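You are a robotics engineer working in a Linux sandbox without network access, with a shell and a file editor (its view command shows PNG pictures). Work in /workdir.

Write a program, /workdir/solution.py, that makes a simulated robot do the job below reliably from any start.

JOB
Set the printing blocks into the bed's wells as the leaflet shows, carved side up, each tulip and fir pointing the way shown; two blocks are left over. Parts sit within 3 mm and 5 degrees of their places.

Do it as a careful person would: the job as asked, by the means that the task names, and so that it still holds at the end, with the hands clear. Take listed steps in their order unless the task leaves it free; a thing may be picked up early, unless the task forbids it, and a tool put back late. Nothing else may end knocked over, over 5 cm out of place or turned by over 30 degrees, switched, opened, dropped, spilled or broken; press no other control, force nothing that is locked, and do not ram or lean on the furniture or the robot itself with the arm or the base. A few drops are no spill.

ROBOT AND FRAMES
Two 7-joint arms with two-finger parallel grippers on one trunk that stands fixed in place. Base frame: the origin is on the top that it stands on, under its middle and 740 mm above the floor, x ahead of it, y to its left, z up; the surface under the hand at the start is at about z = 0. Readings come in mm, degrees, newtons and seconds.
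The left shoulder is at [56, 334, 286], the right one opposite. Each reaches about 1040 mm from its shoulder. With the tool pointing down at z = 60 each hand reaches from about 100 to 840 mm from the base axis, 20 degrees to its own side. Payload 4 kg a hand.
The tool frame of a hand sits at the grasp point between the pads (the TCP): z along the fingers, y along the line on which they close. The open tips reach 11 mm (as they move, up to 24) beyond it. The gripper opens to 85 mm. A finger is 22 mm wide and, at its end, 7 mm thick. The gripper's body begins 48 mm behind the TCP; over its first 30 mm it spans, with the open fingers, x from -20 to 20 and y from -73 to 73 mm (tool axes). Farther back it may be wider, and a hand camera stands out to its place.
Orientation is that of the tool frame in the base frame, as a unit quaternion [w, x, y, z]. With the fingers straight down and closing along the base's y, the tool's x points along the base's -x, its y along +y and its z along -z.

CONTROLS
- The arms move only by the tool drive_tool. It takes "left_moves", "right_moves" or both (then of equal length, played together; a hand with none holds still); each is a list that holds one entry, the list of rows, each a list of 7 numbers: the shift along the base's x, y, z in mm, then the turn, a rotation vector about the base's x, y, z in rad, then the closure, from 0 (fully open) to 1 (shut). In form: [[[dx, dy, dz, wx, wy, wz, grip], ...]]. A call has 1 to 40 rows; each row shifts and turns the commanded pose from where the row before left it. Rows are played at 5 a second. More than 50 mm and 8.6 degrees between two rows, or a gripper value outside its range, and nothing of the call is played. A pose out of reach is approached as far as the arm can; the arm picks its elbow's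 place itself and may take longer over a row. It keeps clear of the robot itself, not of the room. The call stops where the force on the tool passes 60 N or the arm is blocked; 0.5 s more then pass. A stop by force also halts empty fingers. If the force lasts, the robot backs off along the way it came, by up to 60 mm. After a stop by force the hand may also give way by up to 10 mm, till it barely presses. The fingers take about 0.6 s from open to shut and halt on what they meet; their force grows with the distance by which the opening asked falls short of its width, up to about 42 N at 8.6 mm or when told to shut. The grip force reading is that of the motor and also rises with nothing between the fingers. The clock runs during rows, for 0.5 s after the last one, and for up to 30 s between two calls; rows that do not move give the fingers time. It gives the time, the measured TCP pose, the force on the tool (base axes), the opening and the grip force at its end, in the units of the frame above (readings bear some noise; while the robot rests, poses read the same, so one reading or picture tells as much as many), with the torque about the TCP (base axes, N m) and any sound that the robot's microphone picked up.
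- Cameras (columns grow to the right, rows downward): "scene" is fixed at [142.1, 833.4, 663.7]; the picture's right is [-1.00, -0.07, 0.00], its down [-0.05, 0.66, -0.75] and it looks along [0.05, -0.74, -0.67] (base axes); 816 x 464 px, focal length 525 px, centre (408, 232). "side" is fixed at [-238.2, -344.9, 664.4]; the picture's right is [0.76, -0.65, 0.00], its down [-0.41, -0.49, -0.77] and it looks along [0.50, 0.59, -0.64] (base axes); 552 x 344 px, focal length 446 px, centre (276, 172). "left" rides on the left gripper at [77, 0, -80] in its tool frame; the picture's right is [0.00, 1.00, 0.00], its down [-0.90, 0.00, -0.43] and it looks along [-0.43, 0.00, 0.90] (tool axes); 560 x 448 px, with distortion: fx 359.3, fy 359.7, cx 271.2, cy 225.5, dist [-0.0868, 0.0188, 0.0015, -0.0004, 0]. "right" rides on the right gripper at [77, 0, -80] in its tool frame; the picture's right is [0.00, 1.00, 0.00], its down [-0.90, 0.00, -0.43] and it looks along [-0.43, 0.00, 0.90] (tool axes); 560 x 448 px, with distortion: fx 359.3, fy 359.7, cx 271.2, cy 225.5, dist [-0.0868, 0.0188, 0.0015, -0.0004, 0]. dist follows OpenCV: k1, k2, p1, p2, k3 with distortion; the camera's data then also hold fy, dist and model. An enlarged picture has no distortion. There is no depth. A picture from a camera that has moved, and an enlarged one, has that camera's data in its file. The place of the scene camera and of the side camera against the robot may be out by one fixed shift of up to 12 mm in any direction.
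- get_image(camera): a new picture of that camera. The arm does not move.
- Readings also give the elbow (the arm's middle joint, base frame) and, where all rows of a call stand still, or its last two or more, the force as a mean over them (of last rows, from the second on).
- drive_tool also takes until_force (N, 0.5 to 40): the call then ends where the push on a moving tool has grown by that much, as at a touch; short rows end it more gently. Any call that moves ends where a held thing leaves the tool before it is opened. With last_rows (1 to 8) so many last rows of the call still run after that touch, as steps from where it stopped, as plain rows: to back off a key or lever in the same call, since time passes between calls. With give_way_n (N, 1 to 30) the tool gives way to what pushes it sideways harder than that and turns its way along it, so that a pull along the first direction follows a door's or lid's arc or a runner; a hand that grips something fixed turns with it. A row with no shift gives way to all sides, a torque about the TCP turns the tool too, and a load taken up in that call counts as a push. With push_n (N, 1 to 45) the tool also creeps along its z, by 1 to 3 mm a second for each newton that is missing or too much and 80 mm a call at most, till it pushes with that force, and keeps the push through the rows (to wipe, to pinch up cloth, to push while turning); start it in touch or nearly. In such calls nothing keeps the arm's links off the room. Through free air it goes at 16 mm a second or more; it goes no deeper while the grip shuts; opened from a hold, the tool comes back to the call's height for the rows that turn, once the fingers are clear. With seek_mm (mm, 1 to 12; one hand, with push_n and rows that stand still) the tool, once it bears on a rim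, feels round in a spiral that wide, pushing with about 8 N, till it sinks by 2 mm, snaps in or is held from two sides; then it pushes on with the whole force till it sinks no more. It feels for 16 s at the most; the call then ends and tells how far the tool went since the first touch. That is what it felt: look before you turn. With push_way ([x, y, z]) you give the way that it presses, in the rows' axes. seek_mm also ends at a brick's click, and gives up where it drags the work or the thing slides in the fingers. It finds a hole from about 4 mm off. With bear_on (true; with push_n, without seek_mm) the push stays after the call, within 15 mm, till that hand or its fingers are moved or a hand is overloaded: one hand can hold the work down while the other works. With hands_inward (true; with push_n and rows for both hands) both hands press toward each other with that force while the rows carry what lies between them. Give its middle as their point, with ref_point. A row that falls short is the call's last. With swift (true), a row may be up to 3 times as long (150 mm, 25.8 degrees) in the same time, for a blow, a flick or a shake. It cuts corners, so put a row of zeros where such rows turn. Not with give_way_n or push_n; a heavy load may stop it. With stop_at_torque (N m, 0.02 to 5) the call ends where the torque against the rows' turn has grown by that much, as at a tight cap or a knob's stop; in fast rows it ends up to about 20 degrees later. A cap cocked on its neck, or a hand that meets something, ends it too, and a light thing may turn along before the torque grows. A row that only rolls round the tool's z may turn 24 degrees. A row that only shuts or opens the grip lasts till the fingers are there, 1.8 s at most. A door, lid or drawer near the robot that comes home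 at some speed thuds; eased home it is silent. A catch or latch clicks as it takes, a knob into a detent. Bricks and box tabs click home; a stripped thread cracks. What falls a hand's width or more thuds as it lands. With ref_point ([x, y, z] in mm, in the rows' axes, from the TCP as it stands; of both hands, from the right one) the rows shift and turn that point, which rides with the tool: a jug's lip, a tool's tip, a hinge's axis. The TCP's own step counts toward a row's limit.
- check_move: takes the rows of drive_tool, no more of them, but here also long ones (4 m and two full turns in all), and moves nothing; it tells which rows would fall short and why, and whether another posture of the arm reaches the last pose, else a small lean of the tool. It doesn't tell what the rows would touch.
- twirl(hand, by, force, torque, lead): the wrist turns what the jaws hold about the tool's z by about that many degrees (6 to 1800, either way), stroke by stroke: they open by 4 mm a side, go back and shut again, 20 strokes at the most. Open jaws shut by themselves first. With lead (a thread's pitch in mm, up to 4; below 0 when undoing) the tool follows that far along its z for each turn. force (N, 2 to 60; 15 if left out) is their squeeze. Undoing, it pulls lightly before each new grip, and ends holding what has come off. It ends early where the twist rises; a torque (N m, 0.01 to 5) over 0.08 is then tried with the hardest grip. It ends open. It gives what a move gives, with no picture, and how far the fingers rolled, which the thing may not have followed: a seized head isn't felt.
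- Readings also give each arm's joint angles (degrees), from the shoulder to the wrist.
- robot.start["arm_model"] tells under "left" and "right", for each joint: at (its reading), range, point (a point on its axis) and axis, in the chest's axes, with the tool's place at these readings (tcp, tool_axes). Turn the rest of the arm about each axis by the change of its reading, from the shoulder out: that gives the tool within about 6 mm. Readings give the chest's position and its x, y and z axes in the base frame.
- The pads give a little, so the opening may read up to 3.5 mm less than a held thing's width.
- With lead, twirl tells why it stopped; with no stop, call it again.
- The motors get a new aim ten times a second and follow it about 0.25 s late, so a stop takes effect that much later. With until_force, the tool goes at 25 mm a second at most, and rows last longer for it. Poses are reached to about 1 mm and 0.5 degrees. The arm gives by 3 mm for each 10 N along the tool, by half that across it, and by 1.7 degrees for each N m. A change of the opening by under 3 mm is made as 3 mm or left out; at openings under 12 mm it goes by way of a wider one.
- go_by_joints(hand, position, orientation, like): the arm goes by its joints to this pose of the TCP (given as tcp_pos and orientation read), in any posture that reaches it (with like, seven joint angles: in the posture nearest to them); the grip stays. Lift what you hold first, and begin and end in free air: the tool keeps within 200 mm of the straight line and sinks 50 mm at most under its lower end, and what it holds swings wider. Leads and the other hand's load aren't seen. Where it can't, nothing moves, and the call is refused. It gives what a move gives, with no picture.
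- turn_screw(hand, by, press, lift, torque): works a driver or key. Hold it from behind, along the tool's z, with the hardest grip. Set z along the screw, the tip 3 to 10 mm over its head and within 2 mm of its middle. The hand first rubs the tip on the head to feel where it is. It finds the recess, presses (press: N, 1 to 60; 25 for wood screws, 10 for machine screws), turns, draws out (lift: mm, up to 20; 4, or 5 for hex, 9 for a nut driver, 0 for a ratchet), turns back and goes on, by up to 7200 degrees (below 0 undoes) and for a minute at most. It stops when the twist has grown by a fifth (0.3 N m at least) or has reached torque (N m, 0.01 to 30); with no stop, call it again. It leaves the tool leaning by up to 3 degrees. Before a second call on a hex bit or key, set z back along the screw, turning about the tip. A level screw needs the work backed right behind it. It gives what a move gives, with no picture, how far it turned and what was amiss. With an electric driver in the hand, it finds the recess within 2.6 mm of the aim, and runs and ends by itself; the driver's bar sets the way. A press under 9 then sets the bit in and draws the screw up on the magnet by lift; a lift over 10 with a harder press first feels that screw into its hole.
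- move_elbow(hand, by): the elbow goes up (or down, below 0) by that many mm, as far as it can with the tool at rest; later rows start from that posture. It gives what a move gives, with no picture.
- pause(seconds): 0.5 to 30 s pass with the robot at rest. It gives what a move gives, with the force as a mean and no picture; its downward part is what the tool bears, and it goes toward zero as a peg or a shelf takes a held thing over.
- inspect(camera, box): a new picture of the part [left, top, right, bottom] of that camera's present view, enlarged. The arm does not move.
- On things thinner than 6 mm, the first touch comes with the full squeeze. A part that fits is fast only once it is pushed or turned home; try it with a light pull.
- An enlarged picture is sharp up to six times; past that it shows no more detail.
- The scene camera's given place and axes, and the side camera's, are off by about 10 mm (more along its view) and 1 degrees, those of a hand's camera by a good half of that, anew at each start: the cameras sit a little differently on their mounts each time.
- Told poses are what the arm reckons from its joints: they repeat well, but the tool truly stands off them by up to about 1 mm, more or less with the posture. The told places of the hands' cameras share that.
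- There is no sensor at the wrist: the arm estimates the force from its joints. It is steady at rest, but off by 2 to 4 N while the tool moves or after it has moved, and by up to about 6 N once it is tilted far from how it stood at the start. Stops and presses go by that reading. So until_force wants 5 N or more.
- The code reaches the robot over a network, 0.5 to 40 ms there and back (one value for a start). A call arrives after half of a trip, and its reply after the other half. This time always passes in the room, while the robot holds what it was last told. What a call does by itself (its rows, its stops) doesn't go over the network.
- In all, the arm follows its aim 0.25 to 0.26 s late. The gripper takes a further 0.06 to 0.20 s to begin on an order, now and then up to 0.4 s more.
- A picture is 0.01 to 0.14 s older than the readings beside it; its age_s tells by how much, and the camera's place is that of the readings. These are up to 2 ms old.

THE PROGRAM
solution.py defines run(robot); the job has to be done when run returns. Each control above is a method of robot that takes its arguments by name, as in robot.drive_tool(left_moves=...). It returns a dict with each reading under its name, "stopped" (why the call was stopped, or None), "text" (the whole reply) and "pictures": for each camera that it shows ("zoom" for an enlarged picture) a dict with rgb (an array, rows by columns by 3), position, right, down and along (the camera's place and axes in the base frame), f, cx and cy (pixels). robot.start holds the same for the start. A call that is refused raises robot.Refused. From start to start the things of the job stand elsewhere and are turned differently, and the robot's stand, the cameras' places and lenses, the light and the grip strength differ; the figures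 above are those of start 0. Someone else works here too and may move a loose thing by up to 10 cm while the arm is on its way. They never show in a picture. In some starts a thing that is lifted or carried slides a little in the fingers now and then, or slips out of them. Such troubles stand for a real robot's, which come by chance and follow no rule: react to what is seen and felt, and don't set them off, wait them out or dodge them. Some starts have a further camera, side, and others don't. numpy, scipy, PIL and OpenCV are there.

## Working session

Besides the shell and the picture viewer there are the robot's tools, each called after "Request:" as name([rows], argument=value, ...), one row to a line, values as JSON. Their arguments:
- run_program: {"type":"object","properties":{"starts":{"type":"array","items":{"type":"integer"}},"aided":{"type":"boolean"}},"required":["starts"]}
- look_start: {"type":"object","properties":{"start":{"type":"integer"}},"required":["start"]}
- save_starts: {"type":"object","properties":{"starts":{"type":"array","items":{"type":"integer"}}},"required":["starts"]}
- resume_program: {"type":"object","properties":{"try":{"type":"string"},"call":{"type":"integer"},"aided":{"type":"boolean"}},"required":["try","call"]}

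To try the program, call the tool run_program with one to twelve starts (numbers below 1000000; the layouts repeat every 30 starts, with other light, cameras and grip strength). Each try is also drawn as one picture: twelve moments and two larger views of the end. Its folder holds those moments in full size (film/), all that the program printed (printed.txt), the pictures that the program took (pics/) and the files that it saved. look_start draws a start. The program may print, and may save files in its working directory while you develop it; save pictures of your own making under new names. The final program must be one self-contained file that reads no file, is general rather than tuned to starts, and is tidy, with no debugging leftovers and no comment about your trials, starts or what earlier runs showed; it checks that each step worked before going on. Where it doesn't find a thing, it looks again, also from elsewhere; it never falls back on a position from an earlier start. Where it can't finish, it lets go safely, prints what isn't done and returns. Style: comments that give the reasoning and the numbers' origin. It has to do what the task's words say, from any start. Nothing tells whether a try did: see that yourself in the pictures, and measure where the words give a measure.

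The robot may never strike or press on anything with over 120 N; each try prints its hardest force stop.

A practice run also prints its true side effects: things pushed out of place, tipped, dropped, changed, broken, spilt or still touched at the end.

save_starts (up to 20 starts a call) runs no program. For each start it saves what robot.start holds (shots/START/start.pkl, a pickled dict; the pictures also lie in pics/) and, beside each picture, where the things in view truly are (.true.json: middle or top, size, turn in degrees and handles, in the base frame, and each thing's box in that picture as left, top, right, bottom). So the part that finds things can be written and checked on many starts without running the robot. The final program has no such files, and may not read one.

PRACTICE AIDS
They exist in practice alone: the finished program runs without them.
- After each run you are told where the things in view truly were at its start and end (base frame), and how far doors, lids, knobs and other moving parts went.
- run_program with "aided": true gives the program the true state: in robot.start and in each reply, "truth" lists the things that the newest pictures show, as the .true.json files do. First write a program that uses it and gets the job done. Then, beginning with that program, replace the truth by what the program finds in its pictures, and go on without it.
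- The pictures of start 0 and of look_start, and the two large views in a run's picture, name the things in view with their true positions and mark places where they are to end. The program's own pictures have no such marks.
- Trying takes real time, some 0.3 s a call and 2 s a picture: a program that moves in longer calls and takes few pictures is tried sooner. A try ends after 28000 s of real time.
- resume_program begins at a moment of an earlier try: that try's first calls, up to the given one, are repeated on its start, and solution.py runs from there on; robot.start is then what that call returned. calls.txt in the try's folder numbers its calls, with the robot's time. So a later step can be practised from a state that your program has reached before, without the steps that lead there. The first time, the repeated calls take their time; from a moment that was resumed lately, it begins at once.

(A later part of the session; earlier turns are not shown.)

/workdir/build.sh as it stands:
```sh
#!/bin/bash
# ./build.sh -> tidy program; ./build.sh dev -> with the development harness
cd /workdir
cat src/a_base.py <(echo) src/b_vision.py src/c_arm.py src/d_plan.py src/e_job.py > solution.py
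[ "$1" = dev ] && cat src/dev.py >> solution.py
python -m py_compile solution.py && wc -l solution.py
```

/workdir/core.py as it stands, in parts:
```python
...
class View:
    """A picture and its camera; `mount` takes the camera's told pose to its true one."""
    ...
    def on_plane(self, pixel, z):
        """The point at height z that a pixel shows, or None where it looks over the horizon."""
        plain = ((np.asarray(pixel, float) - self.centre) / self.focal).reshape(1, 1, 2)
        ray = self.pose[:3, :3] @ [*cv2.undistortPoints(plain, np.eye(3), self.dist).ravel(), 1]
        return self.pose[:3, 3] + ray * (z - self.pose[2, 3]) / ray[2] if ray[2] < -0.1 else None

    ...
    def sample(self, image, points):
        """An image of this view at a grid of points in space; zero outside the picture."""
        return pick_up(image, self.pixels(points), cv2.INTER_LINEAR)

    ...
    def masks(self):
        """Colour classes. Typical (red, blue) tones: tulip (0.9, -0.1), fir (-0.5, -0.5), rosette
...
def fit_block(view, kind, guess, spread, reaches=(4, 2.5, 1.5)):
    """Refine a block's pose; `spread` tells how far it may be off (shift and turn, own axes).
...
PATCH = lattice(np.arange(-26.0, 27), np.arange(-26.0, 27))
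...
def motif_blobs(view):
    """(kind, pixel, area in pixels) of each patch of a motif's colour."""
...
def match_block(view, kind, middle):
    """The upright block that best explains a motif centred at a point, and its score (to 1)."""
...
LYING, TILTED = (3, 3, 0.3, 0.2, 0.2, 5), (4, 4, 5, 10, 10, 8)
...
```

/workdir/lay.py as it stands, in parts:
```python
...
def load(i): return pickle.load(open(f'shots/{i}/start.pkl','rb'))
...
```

```bash
cd /workdir && for s in 1 7 10 28 12 2 16 27; do echo == $s; grep -E "TROUBLE|CHECK|REFUSED|go_by|seek|held thing|False share" runs/010_start$s/dev.txt | grep -v "take TROUBLE the .* arm found" | cut -c1-200; done
```

```text
== 1
 248.6   #195 CHECK (row 11: the arm would meet the robot's body; short by 10.0 mm and 0.0 degrees; no clear posture reaches the last pose from here; it does with the tool turned by [29.0, -3.0, -6.0]
 248.6   #196 CHECK (row 11: the arm would meet the robot's body; short by 9.0 mm and 0.0 degrees; no clear posture reaches the last pose from here; it does with the tool turned by [29.0, -3.0, -6.0] 
 248.6   #197 CHECK (row 14: the arm would meet the robot's body; short by 7.0 mm and 0.0 degrees; no clear posture reaches the last pose from here; it does with the tool turned by [29.0, -3.0, -6.0] 
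 248.6   #198 CHECK (row 15: the arm would meet the robot's body; short by 5.0 mm and 0.0 degrees; no clear posture reaches the last pose from here; it does with the tool turned by [29.0, -3.0, -6.0] 
 248.6 travel TROUBLE the right arm found no way
== 7
  46.1 take TROUBLE the tulip block was not seen in its place
  96.0 take TROUBLE the tulip block was not seen in its place
 133.4 take TROUBLE the tulip block was not seen in its place
== 10
 121.3 take TROUBLE the fir block was missed
== 28
 276.5   #204 CHECK (row 13: the arm would meet the other arm; short by 4.0 mm and 0.0 degrees; no clear posture reaches the last pose from here; it does with the tool turned by [2.0, -13.0, 6.0] degr
 276.5   #205 CHECK (row 13: the arm would meet the other arm; short by 4.0 mm and 0.0 degrees; no clear posture reaches the last pose from here; it does with the tool turned by [2.0, -13.0, 6.0] degr
 276.5   #206 CHECK (row 16: the arm would meet the other arm; short by 4.0 mm and 0.0 degrees; no clear posture reaches the last pose from here; it does with the tool turned by [2.0, -13.0, 6.0] degr
 276.5   #207 CHECK (row 16: the arm would meet the other arm; short by 4.0 mm and 0.0 degrees; no clear posture reaches the last pose from here; it does with the tool turned by [2.0, -13.0, 6.0] degr
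 276.5 travel TROUBLE the left arm found no way
== 12
  68.2 take TROUBLE the rosette block was not seen in its place
  70.3 take TROUBLE the rosette block was not seen in its place
 194.0   #151 drive left 3 {'push_n': 10, 'seek_mm': 4} [382.  212.8  48.3] q [ 32  31  13 127  -9  22 -57] F [0 1 1] w 38.1 STOP row 3 (left hand): it sank and bears again, or is held from two sides 
 195.2 set_in TROUBLE the block did not go into its well
 295.1   #228 drive right 3  [280.9 237.2  65.5] q [ 69  53   0  68   0  58 -24] F [ 1 -1 -2] w 0.0 STOP row 3 (right hand): the held thing left the tool; the commanded pose  
 295.1 set_in TROUBLE the block slipped out of the fingers
== 2
  19.6   #17 CHECK (row 10: the arm would meet the robot's body; short by 21.0 mm and 3.0 degrees; another posture of the arm reaches the last pose)
  19.6   #18 CHECK (row 9: the arm would meet the robot's body; short by 43.0 mm and 5.0 degrees; another posture of the arm reaches the last pose)
 103.0 take TROUBLE the fir block was missed
 103.0   #84 CHECK (row 12: the arm would meet the other arm; short by 7.0 mm and 0.0 degrees; another posture of the arm reaches the last pose)
 103.0   #85 CHECK (row 12: the arm would meet the other arm; short by 7.0 mm and 0.0 degrees; another posture of the arm reaches the last pose)
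 103.0   #86 CHECK (row 13: the arm would meet the other arm; short by 7.0 mm and 0.0 degrees; another posture of the arm reaches the last pose)
 103.0   #87 CHECK (row 17: the arm would meet the other arm; short by 7.0 mm and 0.0 degrees; another posture of the arm reaches the last pose)
 103.0 travel TROUBLE the right arm found no way
 103.0 travel TROUBLE the right arm found no way
 195.7   #154 drive left 12  [321.6  21.5  91.5] q [ 52  35  14 104 -20  52 -27] F [ 0 -2  1] w 0.0 STOP row 12 (left hand): the held thing left the tool; the commanded pose  
 195.7 travel TROUBLE the block slipped out of the fingers
 208.8 measure_held TROUBLE the held block is not as expected
 208.8 set_in TROUBLE the held block is not as expected
== 16
 104.1   #81 drive right 11  [343.9  76.3  88.9] q [ 41  41 -22  93  19  49 108] F [ 0 -2  0] w 0.0 STOP row 11 (right hand): the held thing left the tool; the commanded pose 
 104.1 travel TROUBLE the block slipped out of the fingers
 207.3   #158 CHECK (row 27: the arm would meet the robot's body; short by 40.0 mm and 0.0 degrees; no clear posture reaches the last pose from here; it does with the tool turned by [-5.0, 14.0, 2.0] 
 208.6   #160 CHECK (row 27: the arm would meet the robot's body; short by 39.0 mm and 0.0 degrees; no clear posture reaches the last pose from here; it does with the tool turned by [-5.0, 14.0, 2.0] 
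 208.6   #161 CHECK (row 33: the arm would meet the robot's body; short by 26.0 mm and 0.0 degrees; no clear posture reaches the last pose from here; it does with the tool turned by [-5.0, 14.0, 2.0] 
 208.6   #162 CHECK (row 28: the arm would meet the robot's body; short by 38.0 mm and 0.0 degrees; no clear posture reaches the last pose from here; it does with the tool turned by [-5.0, 14.0, 2.0] 
 208.6 travel TROUBLE the left arm found no way
 283.6   #208 CHECK (row 36: the arm would meet the robot's body; short by 12.0 mm and 0.0 degrees; no clear posture reaches the last pose from here; it does with the tool turned by [3.0, 15.0, 0.0] d
 284.9   #210 CHECK (row 36: the arm would meet the robot's body; short by 12.0 mm and 0.0 degrees; no clear posture reaches the last pose from here; it does with the tool turned by [3.0, 15.0, 0.0] d
 284.9   #211 CHECK (row 36: the arm would meet the robot's body; short by 5.0 mm and 0.0 degrees; no clear posture reaches the last pose from here; it does with the tool turned by [3.0, 15.0, 0.0] de
 284.9   #212 CHECK (row 36: the arm would meet the robot's body; short by 7.0 mm and 0.0 degrees; no clear posture reaches the last pose from here; it does with the tool turned by [3.0, 15.0, 0.0] de
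 284.9 travel TROUBLE the right arm found no way
 284.9   #213 CHECK (row 34: the arm would meet the robot's body; short by 8.0 mm and 0.0 degrees; no clear posture reaches the last pose from here; it does with the tool turned by [11.0, -2.0, -9.0] 
 284.9   #214 CHECK (row 34: the arm would meet the robot's body; short by 8.0 mm and 0.0 degrees; no clear posture reaches the last pose from here; it does with the tool turned by [11.0, -2.0, -9.0] 
 284.9   #215 CHECK (row 35: the arm would meet the robot's body; short by 4.0 mm and 0.0 degrees; no clear posture reaches the last pose from here; it does with the tool turned by [11.0, -2.0, -9.0] 
 284.9   #216 CHECK (row 35: the arm would meet the robot's body; short by 8.0 mm and 0.0 degrees; no clear posture reaches the last pose from here; it does with the tool turned by [11.0, -2.0, -9.0] 
 284.9 travel TROUBLE the right arm found no way
 313.9   #226 drive right 25  [188.8 136.   90.8] q [ 89  36  11 102   8  38 105] F [0 1 2] w 0.0 STOP row 11 (right hand): the held thing left the tool; the commanded pose 
 313.9 travel TROUBLE the block slipped out of the fingers
== 27
 162.6   #124 drive right 7  [432.  -45.8  89.7] q [ 51  37  20 100 -16  46  87] F [ 0 -1  1] w 0.0 STOP row 4 (right hand): the held thing left the tool; the commanded pose  
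 162.6 travel TROUBLE the block slipped out of the fingers
 198.0   #141 drive right 3 {'push_n': 10, 'seek_mm': 4} [374.7  21.2  47.8] q [ 61  42  20 101 -22  40  63] F [-10   7  10] w 38.1  [0.2, -0.4, 0.1]
 199.1 set_in TROUBLE the block did not go into its well
 316.3   #221 drive left 3 {'push_n': 10, 'seek_mm': 4} [291.3 -34.8  45. ] q [  76   40   26  108  -26   39 -124] F [ 0 -1  1] w 38.1 STOP row 3 (left hand): it sank and bears again, or is held from 
 328.9   #227 CHECK (row 36: the arm would meet the other arm; short by 17.0 mm and 0.0 degrees; no clear posture reaches the last pose from here; it does with the tool turned by [6.0, 14.0, 3.0] degr
 330.6   #229 CHECK (row 36: the arm would meet the other arm; short by 16.0 mm and 0.0 degrees; no clear posture reaches the last pose from here; it does with the tool turned by [6.0, 14.0, 3.0] degr
 330.6   #230 CHECK (row 35: the arm would meet the robot's body; short by 31.0 mm and 0.0 degrees; no clear posture reaches the last pose from here; it does with the tool turned by [6.0, 14.0, 3.0] d
 330.6   #231 CHECK (row 36: the arm would meet the robot's body; short by 22.0 mm and 0.0 degrees; no clear posture reaches the last pose from here; it does with the tool turned by [6.0, 14.0, 3.0] d
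 330.6 travel TROUBLE the right arm found no way
 348.4   #239 drive right 7  [136.4 157.2  85.5] q [ 83  37 -16 111  61  37  67] F [-1 -2  1] w 0.0 STOP row 6 (right hand): the held thing left the tool; the commanded pose  
 348.4 travel TROUBLE the block slipped out of the fingers
 354.1   #245 CHECK (row 7: the arm would meet the other arm; short by 4.0 mm and 1.0 degrees; another posture of the arm reaches the last pose)
 354.1   #246 CHECK (row 4: the arm would meet the robot's body; short by 22.0 mm and 7.0 degrees; another posture of the arm reaches the last pose)
```

```bash
cd /workdir && w(){ awk -v a=$2 -v b=$3 '$1>=a && $1<=b' runs/$1/dev.txt | cut -c1-210; echo; }; w 010_start7 36 64; w 010_start7 90 104;  w 010_start7 128 140; w 010_start12 62 76
```

```text
  37.1   #28 drive right 28  [506.9   5.  226.4] q [  47   38   20   69  -12   75 -148] F [ 0 -3  0] w 85.1  
  37.1   #29 pic8 right
  37.1 look_at [506.3   3.5  57.2] d260
  37.1 find_leaflet (421.2 35.3 0.0 y46.8 t0.0)
  37.1   #30 pic9 right
  37.1 notice r(293.9 52.3 -0.0 y24.4 t0.0) | known 1 hints []
  37.1 read_leaflet (421.2 35.3 0.0 y46.8 t0.0) t0 r0 t180 f90 f270 r0 r0 t270 t90 f180 r0 f0
  37.1 notice t(241.0 -8.8 -0.0 y-160.4 t0.0) r(292.9 50.3 -0.0 y25.1 t0.0) l(188.6 -52.6 0.0 y50.0 t0.0) | known 3 hints []
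  37.1 notice  | known 3 hints [('f', 62, -127), ('r', 98, -198)]
  37.1 notice r(292.6 51.9 -0.0 y25.3 t0.0) | known 3 hints [('f', 62, -127), ('r', 98, -198), ('f', 296, -374), ('r', 444, -293), ('r', 96, -209)]
  37.1 notice  | known 3 hints [('f', 62, -127), ('r', 98, -198), ('f', 296, -374), ('r', 444, -293), ('r', 96, -209), ('t', 408, -361), ('f', 296, -374), ('r', 448, -298)]
  37.1 notice t(241.8 -7.5 -0.0 y-160.7 t0.0) r(294.3 51.8 -0.0 y24.5 t0.0) l(138.1 -0.6 0.0 y45.8 t0.0) | known 4 hints [('f', 62, -127), ('r', 98, -198), ('f', 296, -374), ('r', 444, -293), ('r', 96, -209), (
  37.1 notice t(242.0 -7.8 0.0 y-160.7 t0.0) t(-36.7 -126.4 0.0 y5.0 t0.0) f(60.0 -127.2 -0.0 y-120.3 t0.0) r(96.5 -196.6 -0.0 y-77.8 t0.0) | known 7 hints [('f', 296, -374), ('r', 444, -293), ('t', 408, -361),
  37.1 notice f(381.8 -437.4 0.0 y30.1 t0.0) f(293.4 -372.7 0.0 y118.6 t0.0) r(447.2 -299.3 -0.0 y55.9 t0.0) r(96.8 -196.3 -0.0 y-167.8 t0.0) | known 10 hints [('t', 408, -361), ('t', 402, -360), ('t', 408, -36
  37.1 notice r(551.2 -210.3 -0.0 y61.8 t0.0) | known 11 hints [('t', 408, -361), ('t', 402, -360), ('t', 408, -363), ('t', 407, -362), ('f', 531, -279)]
  37.1 plan_for well 0 tulip cost 31 left from (-36.7 -126.4 0.0 y5.0 t0.0) to (311.1 -64.9 12.0 y45.2 t0.0) st [-94. 451.  35.  99.  12.   0.] open 56
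  42.8   #31 move_ left 0  [133.3 237.8 106.8] q [ 117   26   29  144   10   42 -154] F [-2  0  0] w 85.1  
  46.1   #33 drive left 13  [ -19.2 -124.4  103.1] q [ 90  34  -3 103 -15  43 -87] F [-2 -1  0] w 56.4  
  46.1   #34 pic10 left
  46.1 notice  | known 10 hints [('t', 408, -361), ('t', 402, -360), ('t', 408, -363), ('t', 407, -362), ('f', 531, -279), ('t', -29, -127)]
  46.1 take TROUBLE the tulip block was not seen in its place
  46.1 plan_for well 0 tulip cost 27 left from (242.0 -7.8 0.0 y-160.7 t0.0) to (311.1 -64.9 12.0 y45.2 t0.0) st [-62. 384.  33.  81.   0.   0.] open 56
  48.8   #36 drive left 9  [242.   -7.3 103.9] q [ 68  27   9 116  -7  38 -73] F [0 0 0] w 56.4  
  48.8   #37 pic11 left
  48.8 notice t(241.6 -7.9 0.0 y-160.2 t0.0) r(293.8 51.9 0.0 y25.0 t0.0) | known 10 hints [('t', 408, -361), ('t', 402, -360), ('t', 408, -363), ('t', 407, -362), ('f', 531, -279), ('t', -29, -127), ('t', -37,
  52.4   #38 drive left 4 {'until_force': 12} [241.8  -7.8  32.9] q [ 67  36   7 118  -9  26 -73] F [-2  0 -1] w 56.4  
  53.3   #39 drive left 1  [241.7  -7.6  32.9] q [ 67  36   7 118  -9  26 -73] F [-2  0  0] w 38.0  
  54.6   #40 drive left 4  [242.1  -8.2  89.5] q [ 68  29   9 116  -7  36 -74] F [-1 -1 -1] w 38.0  
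  59.8   #42 drive left 23  [310.7 -65.   88.5] q [ 36  42 -34  99  29  49  52] F [-1 -2  0] w 38.0  
  59.8   #43 pic12 left
  59.8 measure_held change [-0.1  0.2  0.1 -0.   0.   0.1]
  59.8 fit_bed count 90 moved (0.5 0.3 0.0 y-0.0 t0.0)
  61.0   #44 drive left 3  [311.1 -64.7  59.6] q [ 37  44 -32 100  31  45  50] F [-1  0  1] w 38.0  
  62.3   #45 drive left 3 {'until_force': 20} [311.6 -64.7  44.8] q [ 38  46 -31 100  32  43  50] F [-2  1  3] w 38.0  
  63.2   #46 drive left 1  [311.5 -64.5  42.6] q [ 38  46 -31 100  32  43  50] F [-1  0 -1] w 46.0  

  92.9   #69 drive left 14  [ 341.8 -363.5  127.8] q [ 80  70  11  23  15  81 -78] F [-1  1  0] w 84.7  
  92.9   #70 pic18 left
  92.9 look_at [ 407.4 -362.6   26. ] d210
  92.9 notice t(410.0 -367.7 0.0 y113.4 t0.0) f(382.9 -437.0 0.0 y30.4 t0.0) f(294.2 -373.1 0.0 y119.0 t0.0) r(447.4 -298.7 0.0 y56.2 t0.0) | known 9 hints [('f', 531, -279), ('t', -29, -127), ('t', -37, -126),
  92.9 plan_for well 2 tulip cost 28 left from (410.0 -367.7 0.0 y113.4 t0.0) to (232.2 -144.4 12.0 y-134.8 t0.0) st [-63. 696.  35.  -4. -15.   0.] open 56
  96.0   #72 drive left 11  [ 401.4 -347.   102.9] q [ 59  63 -13  42  12  61  -1] F [0 1 1] w 56.0  
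  96.0   #73 pic19 left
  96.0 notice  | known 8 hints [('f', 531, -279), ('t', -29, -127), ('t', -37, -126), ('f', 531, -278), ('t', 408, -364)]
  96.0 take TROUBLE the tulip block was not seen in its place
  96.0 plan_for well 2: none
  96.0 foresee left 45 of 50
  98.6   #75 drive left 8  [ 484.  -335.2   87.3] q [ 30  72 -45  51   8  42  60] F [ 0  2 -1] w 84.7  
 100.9   #76 move_ left 0  [ 484.1 -335.4   88.8] q [ 39  66 -15  52 -32  45  79] F [0 1 0] w 84.7  
 102.4   #78 drive left 5  [ 460.5 -270.1   81.6] q [ 25  72 -28  56 -35  56 107] F [ 0  1 -1] w 84.7  
 102.4   #79 pic20 left
 102.4 look_at [ 407.9 -363.5   26. ] d210
 102.4 notice  | known 8 hints [('f', 531, -279), ('t', -29, -127), ('t', -37, -126), ('f', 531, -278)]
 102.4 plan_for well 2: none

 133.4   #101 drive left 27  [ -34.9 -127.3  101.9] q [ 103   35    2   99   -1   46 -106] F [-1 -1 -1] w 56.0  
 133.4   #102 pic26 left
 133.4 notice  | known 8 hints [('f', 531, -279), ('f', 531, -278), ('t', 622, -528), ('f', 530, -278)]
 133.4 take TROUBLE the tulip block was not seen in its place
 133.4 plan_for well 2: none
 136.1   #103 move_ right 0  [ 238.6 -757.5  125.3] q [-92  34 -15 104 -21  44 100] F [ 0 -1  2] w 85.1  

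  63.0   #45 drive left 12 {'push_n': 12} [502.3 253.2  45.5] q [  2  40 -11 105  12  37  25] F [-4  0 12] w 38.1  
  64.3   #46 drive left 1  [502.  253.6  45.5] q [  2  40 -11 105  12  37  25] F [1 0 1] w 46.8  
  65.7   #47 drive left 4  [502.5 253.4 110.8] q [  1  34 -13 102  10  46  26] F [1 1 1] w 46.8  
  65.7   #48 pic12 left
  65.7 sits_in 0 True share 0.96 err [ 0.2  0.2  0.1 -1.1  0.3  0. ]
  65.7 notice t(579.0 298.0 0.0 y85.7 t0.0) | known 12 hints [('f', 403, -53)]
  65.7 plan_for well 1 rosette cost 8 left from (622.4 378.8 -0.0 y-71.2 t0.0) to (462.0 292.9 12.0 y-45.3 t0.0) st [  5. 565.  33. -76.  -0.  -0.] open 56
  68.2   #50 drive left 6  [622.4 378.5 102.2] q [-15  47 -19  76  16  59  65] F [0 0 0] w 55.5  
  68.2   #51 pic13 left
  68.2 notice t(577.9 297.8 0.0 y85.7 t0.0) r(642.5 323.9 -0.0 y20.3 t0.0) | known 12 hints [('f', 403, -53)]
  68.2 take TROUBLE the rosette block was not seen in its place
  68.2 plan_for well 1 rosette cost 5 left from (642.5 323.9 -0.0 y20.3 t0.0) to (462.0 292.9 12.0 y44.7 t0.0) st [ -1. 583.  33. -69.  -0.   0.] open 56
  70.3   #53 drive left 4  [642.5 323.8 103.2] q [ -9  49 -18  72  16  61  59] F [ 0  1 -1] w 55.5  
  70.3   #54 pic14 left
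  70.3 notice t(578.2 298.0 0.0 y85.7 t0.0) r(651.8 302.3 0.0 y21.2 t0.0) | known 12 hints [('f', 403, -53), ('r', 622, 379)]
  70.3 take TROUBLE the rosette block was not seen in its place
  70.3 plan_for well 1 rosette cost 9 left from (651.8 302.3 0.0 y21.2 t0.0) to (462.0 292.9 12.0 y44.7 t0.0) st [  5. 564.  35. -74. -15.  -0.] open 56
  72.5   #56 drive left 5  [644.4 323.6 103.8] q [-22  49 -27  78   8  52  68] F [0 0 0] w 55.5  
  72.5   #57 pic15 left
  72.5 notice t(578.2 298.2 0.0 y85.6 t0.0) r(651.7 302.7 0.0 y-68.6 t0.0) | known 12 hints [('f', 403, -53), ('r', 622, 379)]
```

View /workdir/runs/010_start27/film.png

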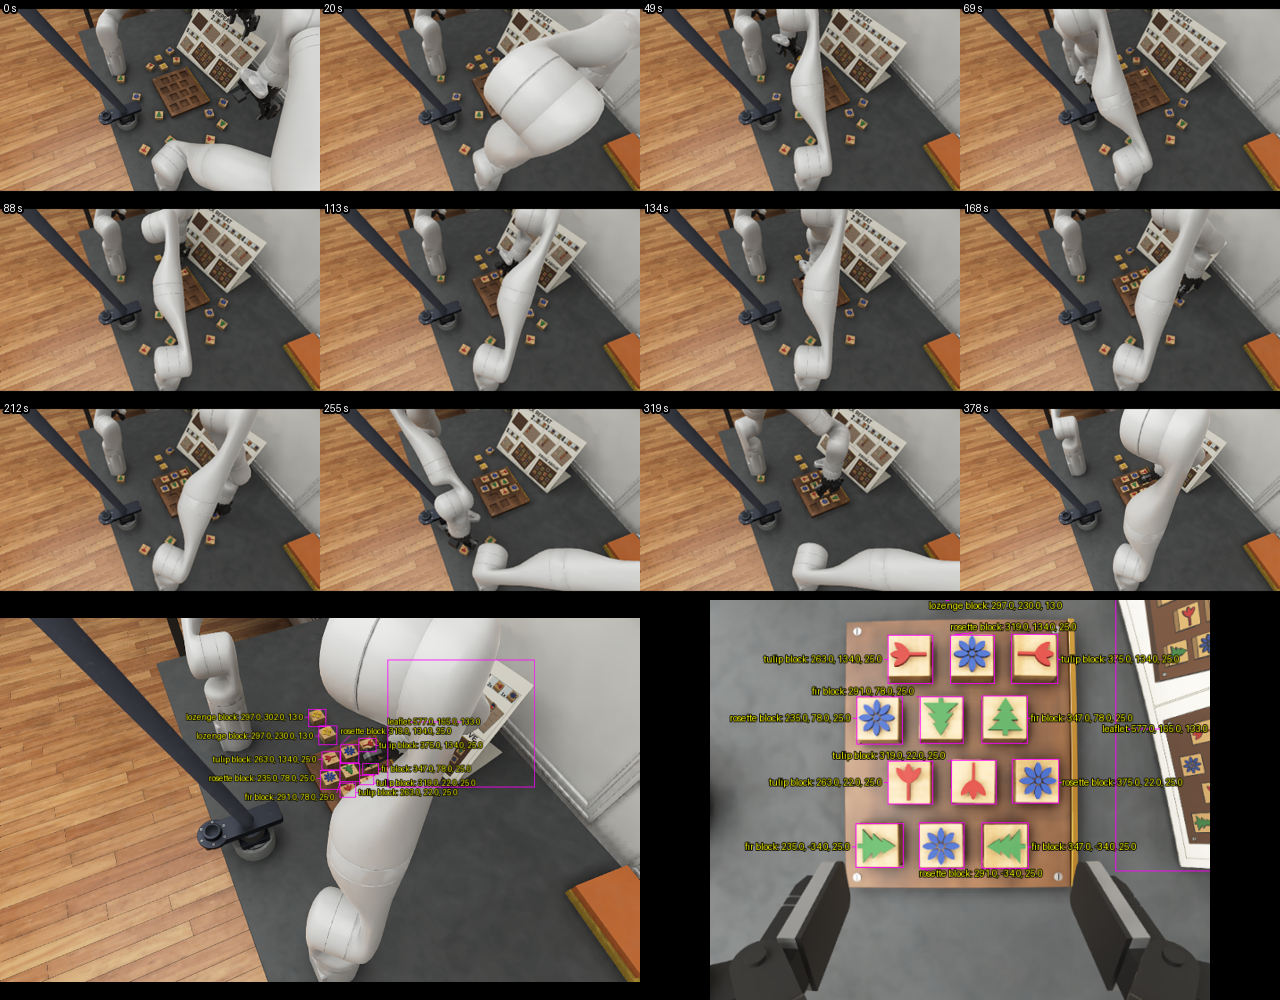

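```bash
cd /workdir && ./build.sh >/dev/null && cp solution.py core.py && cat show.py && cat > rl.py <<'E'
from core import *
import pickle,glob
from show import grid
np.set_printoptions(precision=2,suppress=True,linewidth=200)
def runlog(n,s='*'):
    d=glob.glob('runs/%03d_start%s'%(n,s))[0]; L=pickle.load(open(d+'/log.pkl','rb'))
    L['view']=lambda i:View(L['log'][i]['pic'],L['mounts'].get(L['log'][i]['cam'],np.eye(4)))
    return L
E
python - <<'E'
from rl import *
L=runlog(10,7); ims=[]
for i in (10,19,26):
    v=L['view'](i); ims.append(v.rgb)
    for kind,px,area in motif_blobs(v):
        p=v.on_plane(px,24.5)
        if p is None or area<100: continue
        g,sc=match_block(v,kind,p); pose,sh=fit_block(v,kind,g,LYING)
        print(i,kind,px,area,p,'score %.2f share %.2f'%(sc,sh), 'wood %.2f'%v.sample(v.masks['wood'],PATCH+p).mean())
for i in (10,19,26):
    v=L['view'](i); m=v.masks
    ims.append((np.dstack([m['tulip']+m['table']*.3,m['wood']*.6+m['table']*.3,m['brown']*.7+m['table']*.3])*255).clip(0,255).astype(np.uint8))
cv2.imwrite('v/a.png',np.vstack([np.hstack(ims[:3]),np.hstack(ims[3:])])[::,::,::-1])
E
```

```text
import pickle,cv2,numpy as np,sys
def grid(ims,n,size=None,out='v/a.png',rgb=True):
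    if size is None: size=(max(i.shape[1] for i in ims),max(i.shape[0] for i in ims))
    o=[]
    for i in ims:
        if i.ndim==2: i=np.dstack([i]*3)
        s=min(size[0]/i.shape[1],size[1]/i.shape[0])
        if abs(s-1)>1e-3: i=cv2.resize(i,None,fx=s,fy=s,interpolation=cv2.INTER_AREA if s<1 else cv2.INTER_CUBIC)
        c=np.zeros((size[1],size[0],3),np.uint8); i=i[:size[1],:size[0]]; c[:i.shape[0],:i.shape[1]]=i; o.append(c)
    while len(o)%n: o.append(o[0]*0)
    im=np.vstack([np.hstack(o[k:k+n]) for k in range(0,len(o),n)])
    cv2.imwrite(out,im[:,:,::-1] if rgb else im)
10 tulip [270.57 215.69] 1120 [ -30.14 -126.66   24.5 ] score 0.00 share 0.98 wood 0.16
19 tulip [268.37 233.03] 1135 [ 407.75 -363.24   24.5 ] score 0.00 share 0.98 wood 0.12
19 fir [401.25  95.89] 2443 [ 379.95 -438.55   24.5 ] score 0.00 share 0.99 wood 0.11
19 fir [500.29 302.7 ] 1753 [ 294.09 -375.6    24.5 ] score 0.80 share 0.33 wood 0.19
19 rosette [118.93 309.09] 242 [ 457.33 -302.62   24.5 ] score 0.00 share 0.05 wood 0.19
26 tulip [267.17 218.98] 1215 [ -31.14 -127.01   24.5 ] score 0.00 share 0.96 wood 0.14
```

View /workdir/v/a.png

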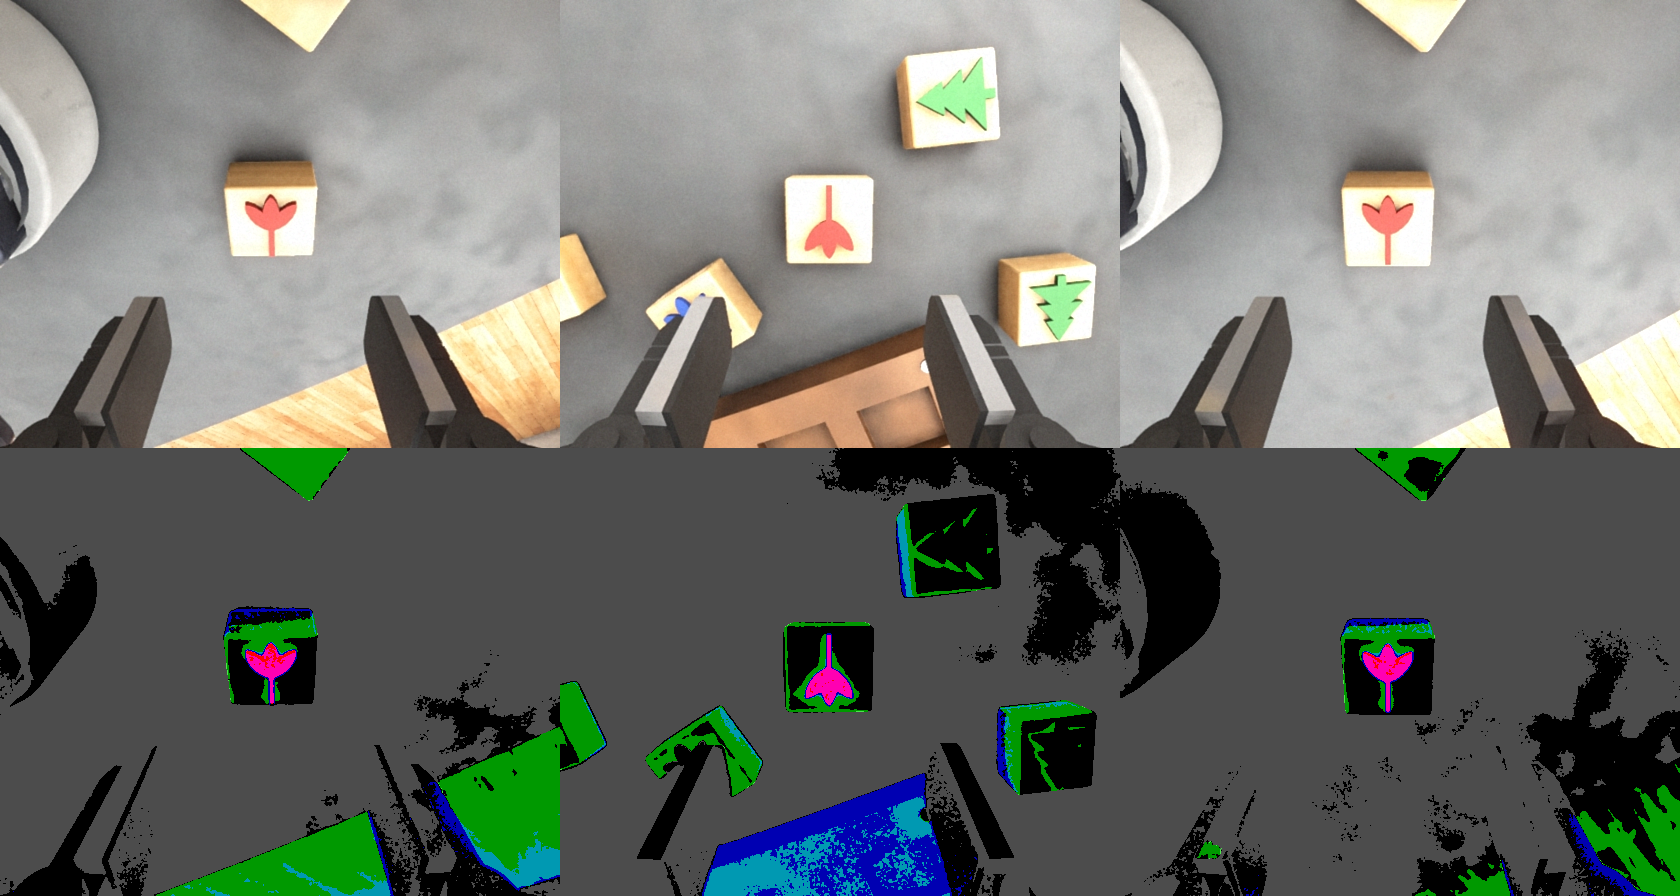

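```bash
cd /workdir && w(){ awk -v a=$2 -v b=$3 '$1>=a && $1<=b' runs/$1/dev.txt | cut -c1-180; echo; }; w 010_start12 180 203; w 010_start27 161 206 | grep -v "drive right 1 ";  w 010_start2 195 216
```

```text
 180.9   #144 drive left 4  [470.9 547.   90.5] q [-24  36   5 101  -4  44   3] F [0 0 0] w 38.1  
 183.9   #146 drive left 11  [381.7 213.8  88.5] q [ 28  25  11 124  -9  31 -56] F [1 0 0] w 38.1  
 183.9   #147 pic34 left
 183.9 measure_held change [-2.3  0.1 -0.2 -0.   0.1 -0.1]
 183.9 fit_bed count 24 moved (0.3 0.2 0.0 y-0.0 t0.0)
 185.2   #148 drive left 3  [380.  211.8  60.9] q [ 28  29  10 126 -10  26 -55] F [0 1 1] w 38.1  
 186.6   #149 drive left 3 {'until_force': 20} [381.  212.1  55.9] q [ 27  30   9 125 -11  25 -54] F [ 0  0 -1] w 38.1 STOP row 3 (left hand): the force on the tool changed by as m
 189.5   #150 drive left 12 {'push_n': 12} [381.7 212.1  54.8] q [ 27  30   9 125 -11  25 -54] F [-2  3 11] w 38.1  
 194.0   #151 drive left 3 {'push_n': 10, 'seek_mm': 4} [382.  212.8  48.3] q [ 32  31  13 127  -9  22 -57] F [0 1 1] w 38.1 STOP row 3 (left hand): it sank and bears again, or is 
 195.2   #152 drive left 3  [381.7 212.9  84.3] q [ 34  26  15 125  -7  29 -58] F [ 0  1 -1] w 38.1  
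 195.2 set_in TROUBLE the block did not go into its well
 197.0   #154 drive left 6  [269.6  89.2  88.9] q [ 59  23  14 128 -10  30 -82] F [1 1 1] w 38.1  
 198.1   #155 drive left 3  [269.5  89.4  68.2] q [ 58  26  12 129 -12  26 -80] F [1 0 0] w 38.1  
 200.4   #156 drive left 3 {'until_force': 8} [269.4  90.   36.8] q [ 57  32  10 130 -14  19 -79] F [0 1 1] w 38.1 STOP row 3 (left hand): the force on the tool changed by as much 
 201.3   #157 drive left 1  [269.4  90.   36.7] q [ 57  32  10 130 -14  19 -79] F [0 1 0] w 55.5  
 202.6   #158 drive left 4  [269.3  89.5 106.7] q [ 62  21  16 127  -9  33 -83] F [0 0 0] w 55.5  
 202.6   #159 pic35 left
 202.6 notice t(269.2 89.9 0.0 y-136.5 t0.0) f(189.3 158.0 0.1 y52.5 t0.0) | known 7 hints [('f', 403, -53), ('r', 622, 379)]
 202.6 plan_for well 7 tulip cost 4 left from (269.2 89.9 0.0 y-136.5 t0.0) to (382.4 214.1 12.0 y-135.3 t0.0) st [-49. 319.  33.  92.   0.  -0.] open 56

 161.4   #122 drive right 4  [ 470.3 -107.7   89.5] q [ 39  37  16 100 -14  45 110] F [-1 -2  0] w 38.1  
 162.6   #124 drive right 7  [432.  -45.8  89.7] q [ 51  37  20 100 -16  46  87] F [ 0 -1  1] w 0.0 STOP row 4 (right hand): the held thing left the tool; the commanded pose  
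 162.6 travel TROUBLE the block slipped out of the fingers
 163.9   #125 drive right 4  [432.1 -45.9 139.8] q [ 52  32  21  97 -14  53  85] F [ 0 -2  0] w 0.0  
 165.7   #127 drive right 6  [ 468.1 -108.2  153.2] q [ 18  35   8  94 -32  64 127] F [-1 -1  1] w 85.3  
 165.7   #128 pic29 right
 165.7 look_at [432.  -45.8   0. ] d260
 165.7 notice r(455.5 -96.5 -0.0 y23.2 t0.0) | known 8 hints []
 165.7 plan_for well 6 rosette cost 4 right from (455.5 -96.5 -0.0 y23.2 t0.0) to (374.5 21.2 12.0 y-0.0 t0.0) st [ 31. 459.  33.  83.   0.   0.] open 56
 167.9   #130 drive right 6  [456.1 -95.9 103.4] q [ 44  35  20 101 -16  47  97] F [0 0 0] w 56.4  
 167.9   #131 pic30 right
 167.9 notice r(455.8 -95.7 0.0 y23.2 t0.0) | known 8 hints []
 171.5   #132 drive right 4 {'until_force': 12} [455.4 -96.5  32.2] q [ 42  42  17 104 -19  37 100] F [ 0 -2  1] w 56.4  
 174.0   #134 drive right 4  [455.1 -96.3  88.4] q [ 44  36  20 102 -17  45  98] F [ 0 -1  1] w 38.1  
 175.8   #136 drive right 6  [375.2  21.1  88.5] q [ 66  39  27 100 -23  47  62] F [1 0 1] w 38.1  
 175.8   #137 pic31 right
 175.8 measure_held change [ 0.6  1.6 -0.1  0.1  0.1 -0. ]
 175.8 fit_bed count 51 moved (0.5 0.8 0.0 y-0.0 t0.0)
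 177.1   #138 drive right 3  [374.3  18.9  59.1] q [ 64  41  25 101 -24  43  63] F [-1  0  2] w 38.1  
 178.4   #139 drive right 3 {'until_force': 20} [373.9  21.4  47.7] q [ 64  42  25 102 -24  41  63] F [-2 -1 12] w 38.1  
 181.3   #140 drive right 12 {'push_n': 12} [374.4  21.6  47.7] q [ 64  42  24 101 -24  41  63] F [-2 -1 11] w 38.1  
 198.0   #141 drive right 3 {'push_n': 10, 'seek_mm': 4} [374.7  21.2  47.8] q [ 61  42  20 101 -22  40  63] F [-10   7  10] w 38.1  [0.2, -0.4, 0.1]
 199.1   #142 drive right 3  [381.   14.9  79.6] q [ 61  39  22 100 -19  45  61] F [ 0 -2  1] w 38.1  
 199.1 set_in TROUBLE the block did not go into its well
 201.0   #144 drive right 6  [ 390.4 -150.1   89.6] q [ 45  29  22 118 -18  36  80] F [0 0 0] w 38.1  
 202.1   #145 drive right 3  [ 389.6 -150.8   67.2] q [ 43  31  20 120 -19  32  82] F [-1 -1  2] w 38.1  
 204.3   #146 drive right 3 {'until_force': 8} [ 389.7 -150.6   35.4] q [ 40  36  16 120 -22  27  84] F [-2 -2  1] w 38.1 STOP row 3 (right hand): the force on the tool changed by 

 195.7   #154 drive left 12  [321.6  21.5  91.5] q [ 52  35  14 104 -20  52 -27] F [ 0 -2  1] w 0.0 STOP row 12 (left hand): the held thing left the tool; the commanded pose  
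 195.7 travel TROUBLE the block slipped out of the fingers
 197.2   #155 drive left 4  [321.2  21.6 141.5] q [ 53  30  15 101 -17  60 -30] F [0 1 0] w 0.0  
 199.2   #157 drive left 7  [249.5  20.9 151.6] q [114  22  45 127  17  30 -86] F [-1 -1  1] w 85.3  
 199.2   #158 pic33 left
 199.2 look_at [321.6  21.5   0. ] d260
 199.2 notice t(319.3 17.5 12.0 y-87.6 t0.0) | known 5 hints [('r', 103, 133), ('r', 103, 134), ('r', 103, 133), ('r', 103, 133), ('r', 102, 133), ('r', 107, 133), ('f', 170, -99),
 199.2 plan_for well 7 tulip cost 6 left from (319.3 17.5 12.0 y-87.6 t0.0) to (319.1 21.9 12.0 y-90.0 t0.0) st [-61. 361.  47.  63. -15.  -0.] open 56
 201.1   #160 drive left 4  [297.2  16.5 115.1] q [ 85  26  29 121   2  29 -64] F [-1  1  1] w 56.3  
 201.1   #161 pic34 left
 201.1 notice t(320.1 17.1 20.0 y-94.1 t0.0) | known 5 hints [('r', 103, 133), ('r', 103, 134), ('r', 103, 133), ('r', 103, 133), ('r', 102, 133), ('r', 107, 133), ('f', 170, -99),
 204.4   #162 drive left 4 {'until_force': 12} [316.2  17.4  54.4] q [ 76  34  22 124   1  16 -55] F [0 0 0] w 56.3  
 206.0   #163 drive left 1  [316.3  17.3  55.9] q [ 76  33  22 124   1  16 -55] F [ 2 -2  2] w 40.9  
 207.6   #164 drive left 3  [315.9  17.2  91. ] q [ 78  28  24 123   2  22 -55] F [ 0 -1  0] w 38.9  
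 208.8   #166 drive left 3  [315.4  22.   91.6] q [ 79  29  26 122   1  24 -58] F [-1 -1 -1] w 38.9  
 208.8   #167 pic35 left
 208.8 measure_held TROUBLE the held block is not as expected
 208.8 set_in TROUBLE the held block is not as expected
 211.2   #169 drive left 8  [147.4  27.6  91.5] q [ 116   32   42  122  -12   42 -112] F [0 0 1] w 38.9  
 212.3   #170 drive left 3  [147.6  27.   71.5] q [ 113   35   39  123  -14   38 -110] F [-1  1  1] w 38.9  
 214.3   #171 drive left 3 {'until_force': 8} [147.2  28.3  45.3] q [ 111   38   37  124  -17   34 -109] F [0 0 0] w 38.3 STOP row 3 (left hand): the force on the tool changed by a
 215.2   #172 drive left 1  [147.3  27.2  45.2] q [ 111   38   37  124  -17   34 -109] F [-1  0  0] w 56.0  
```

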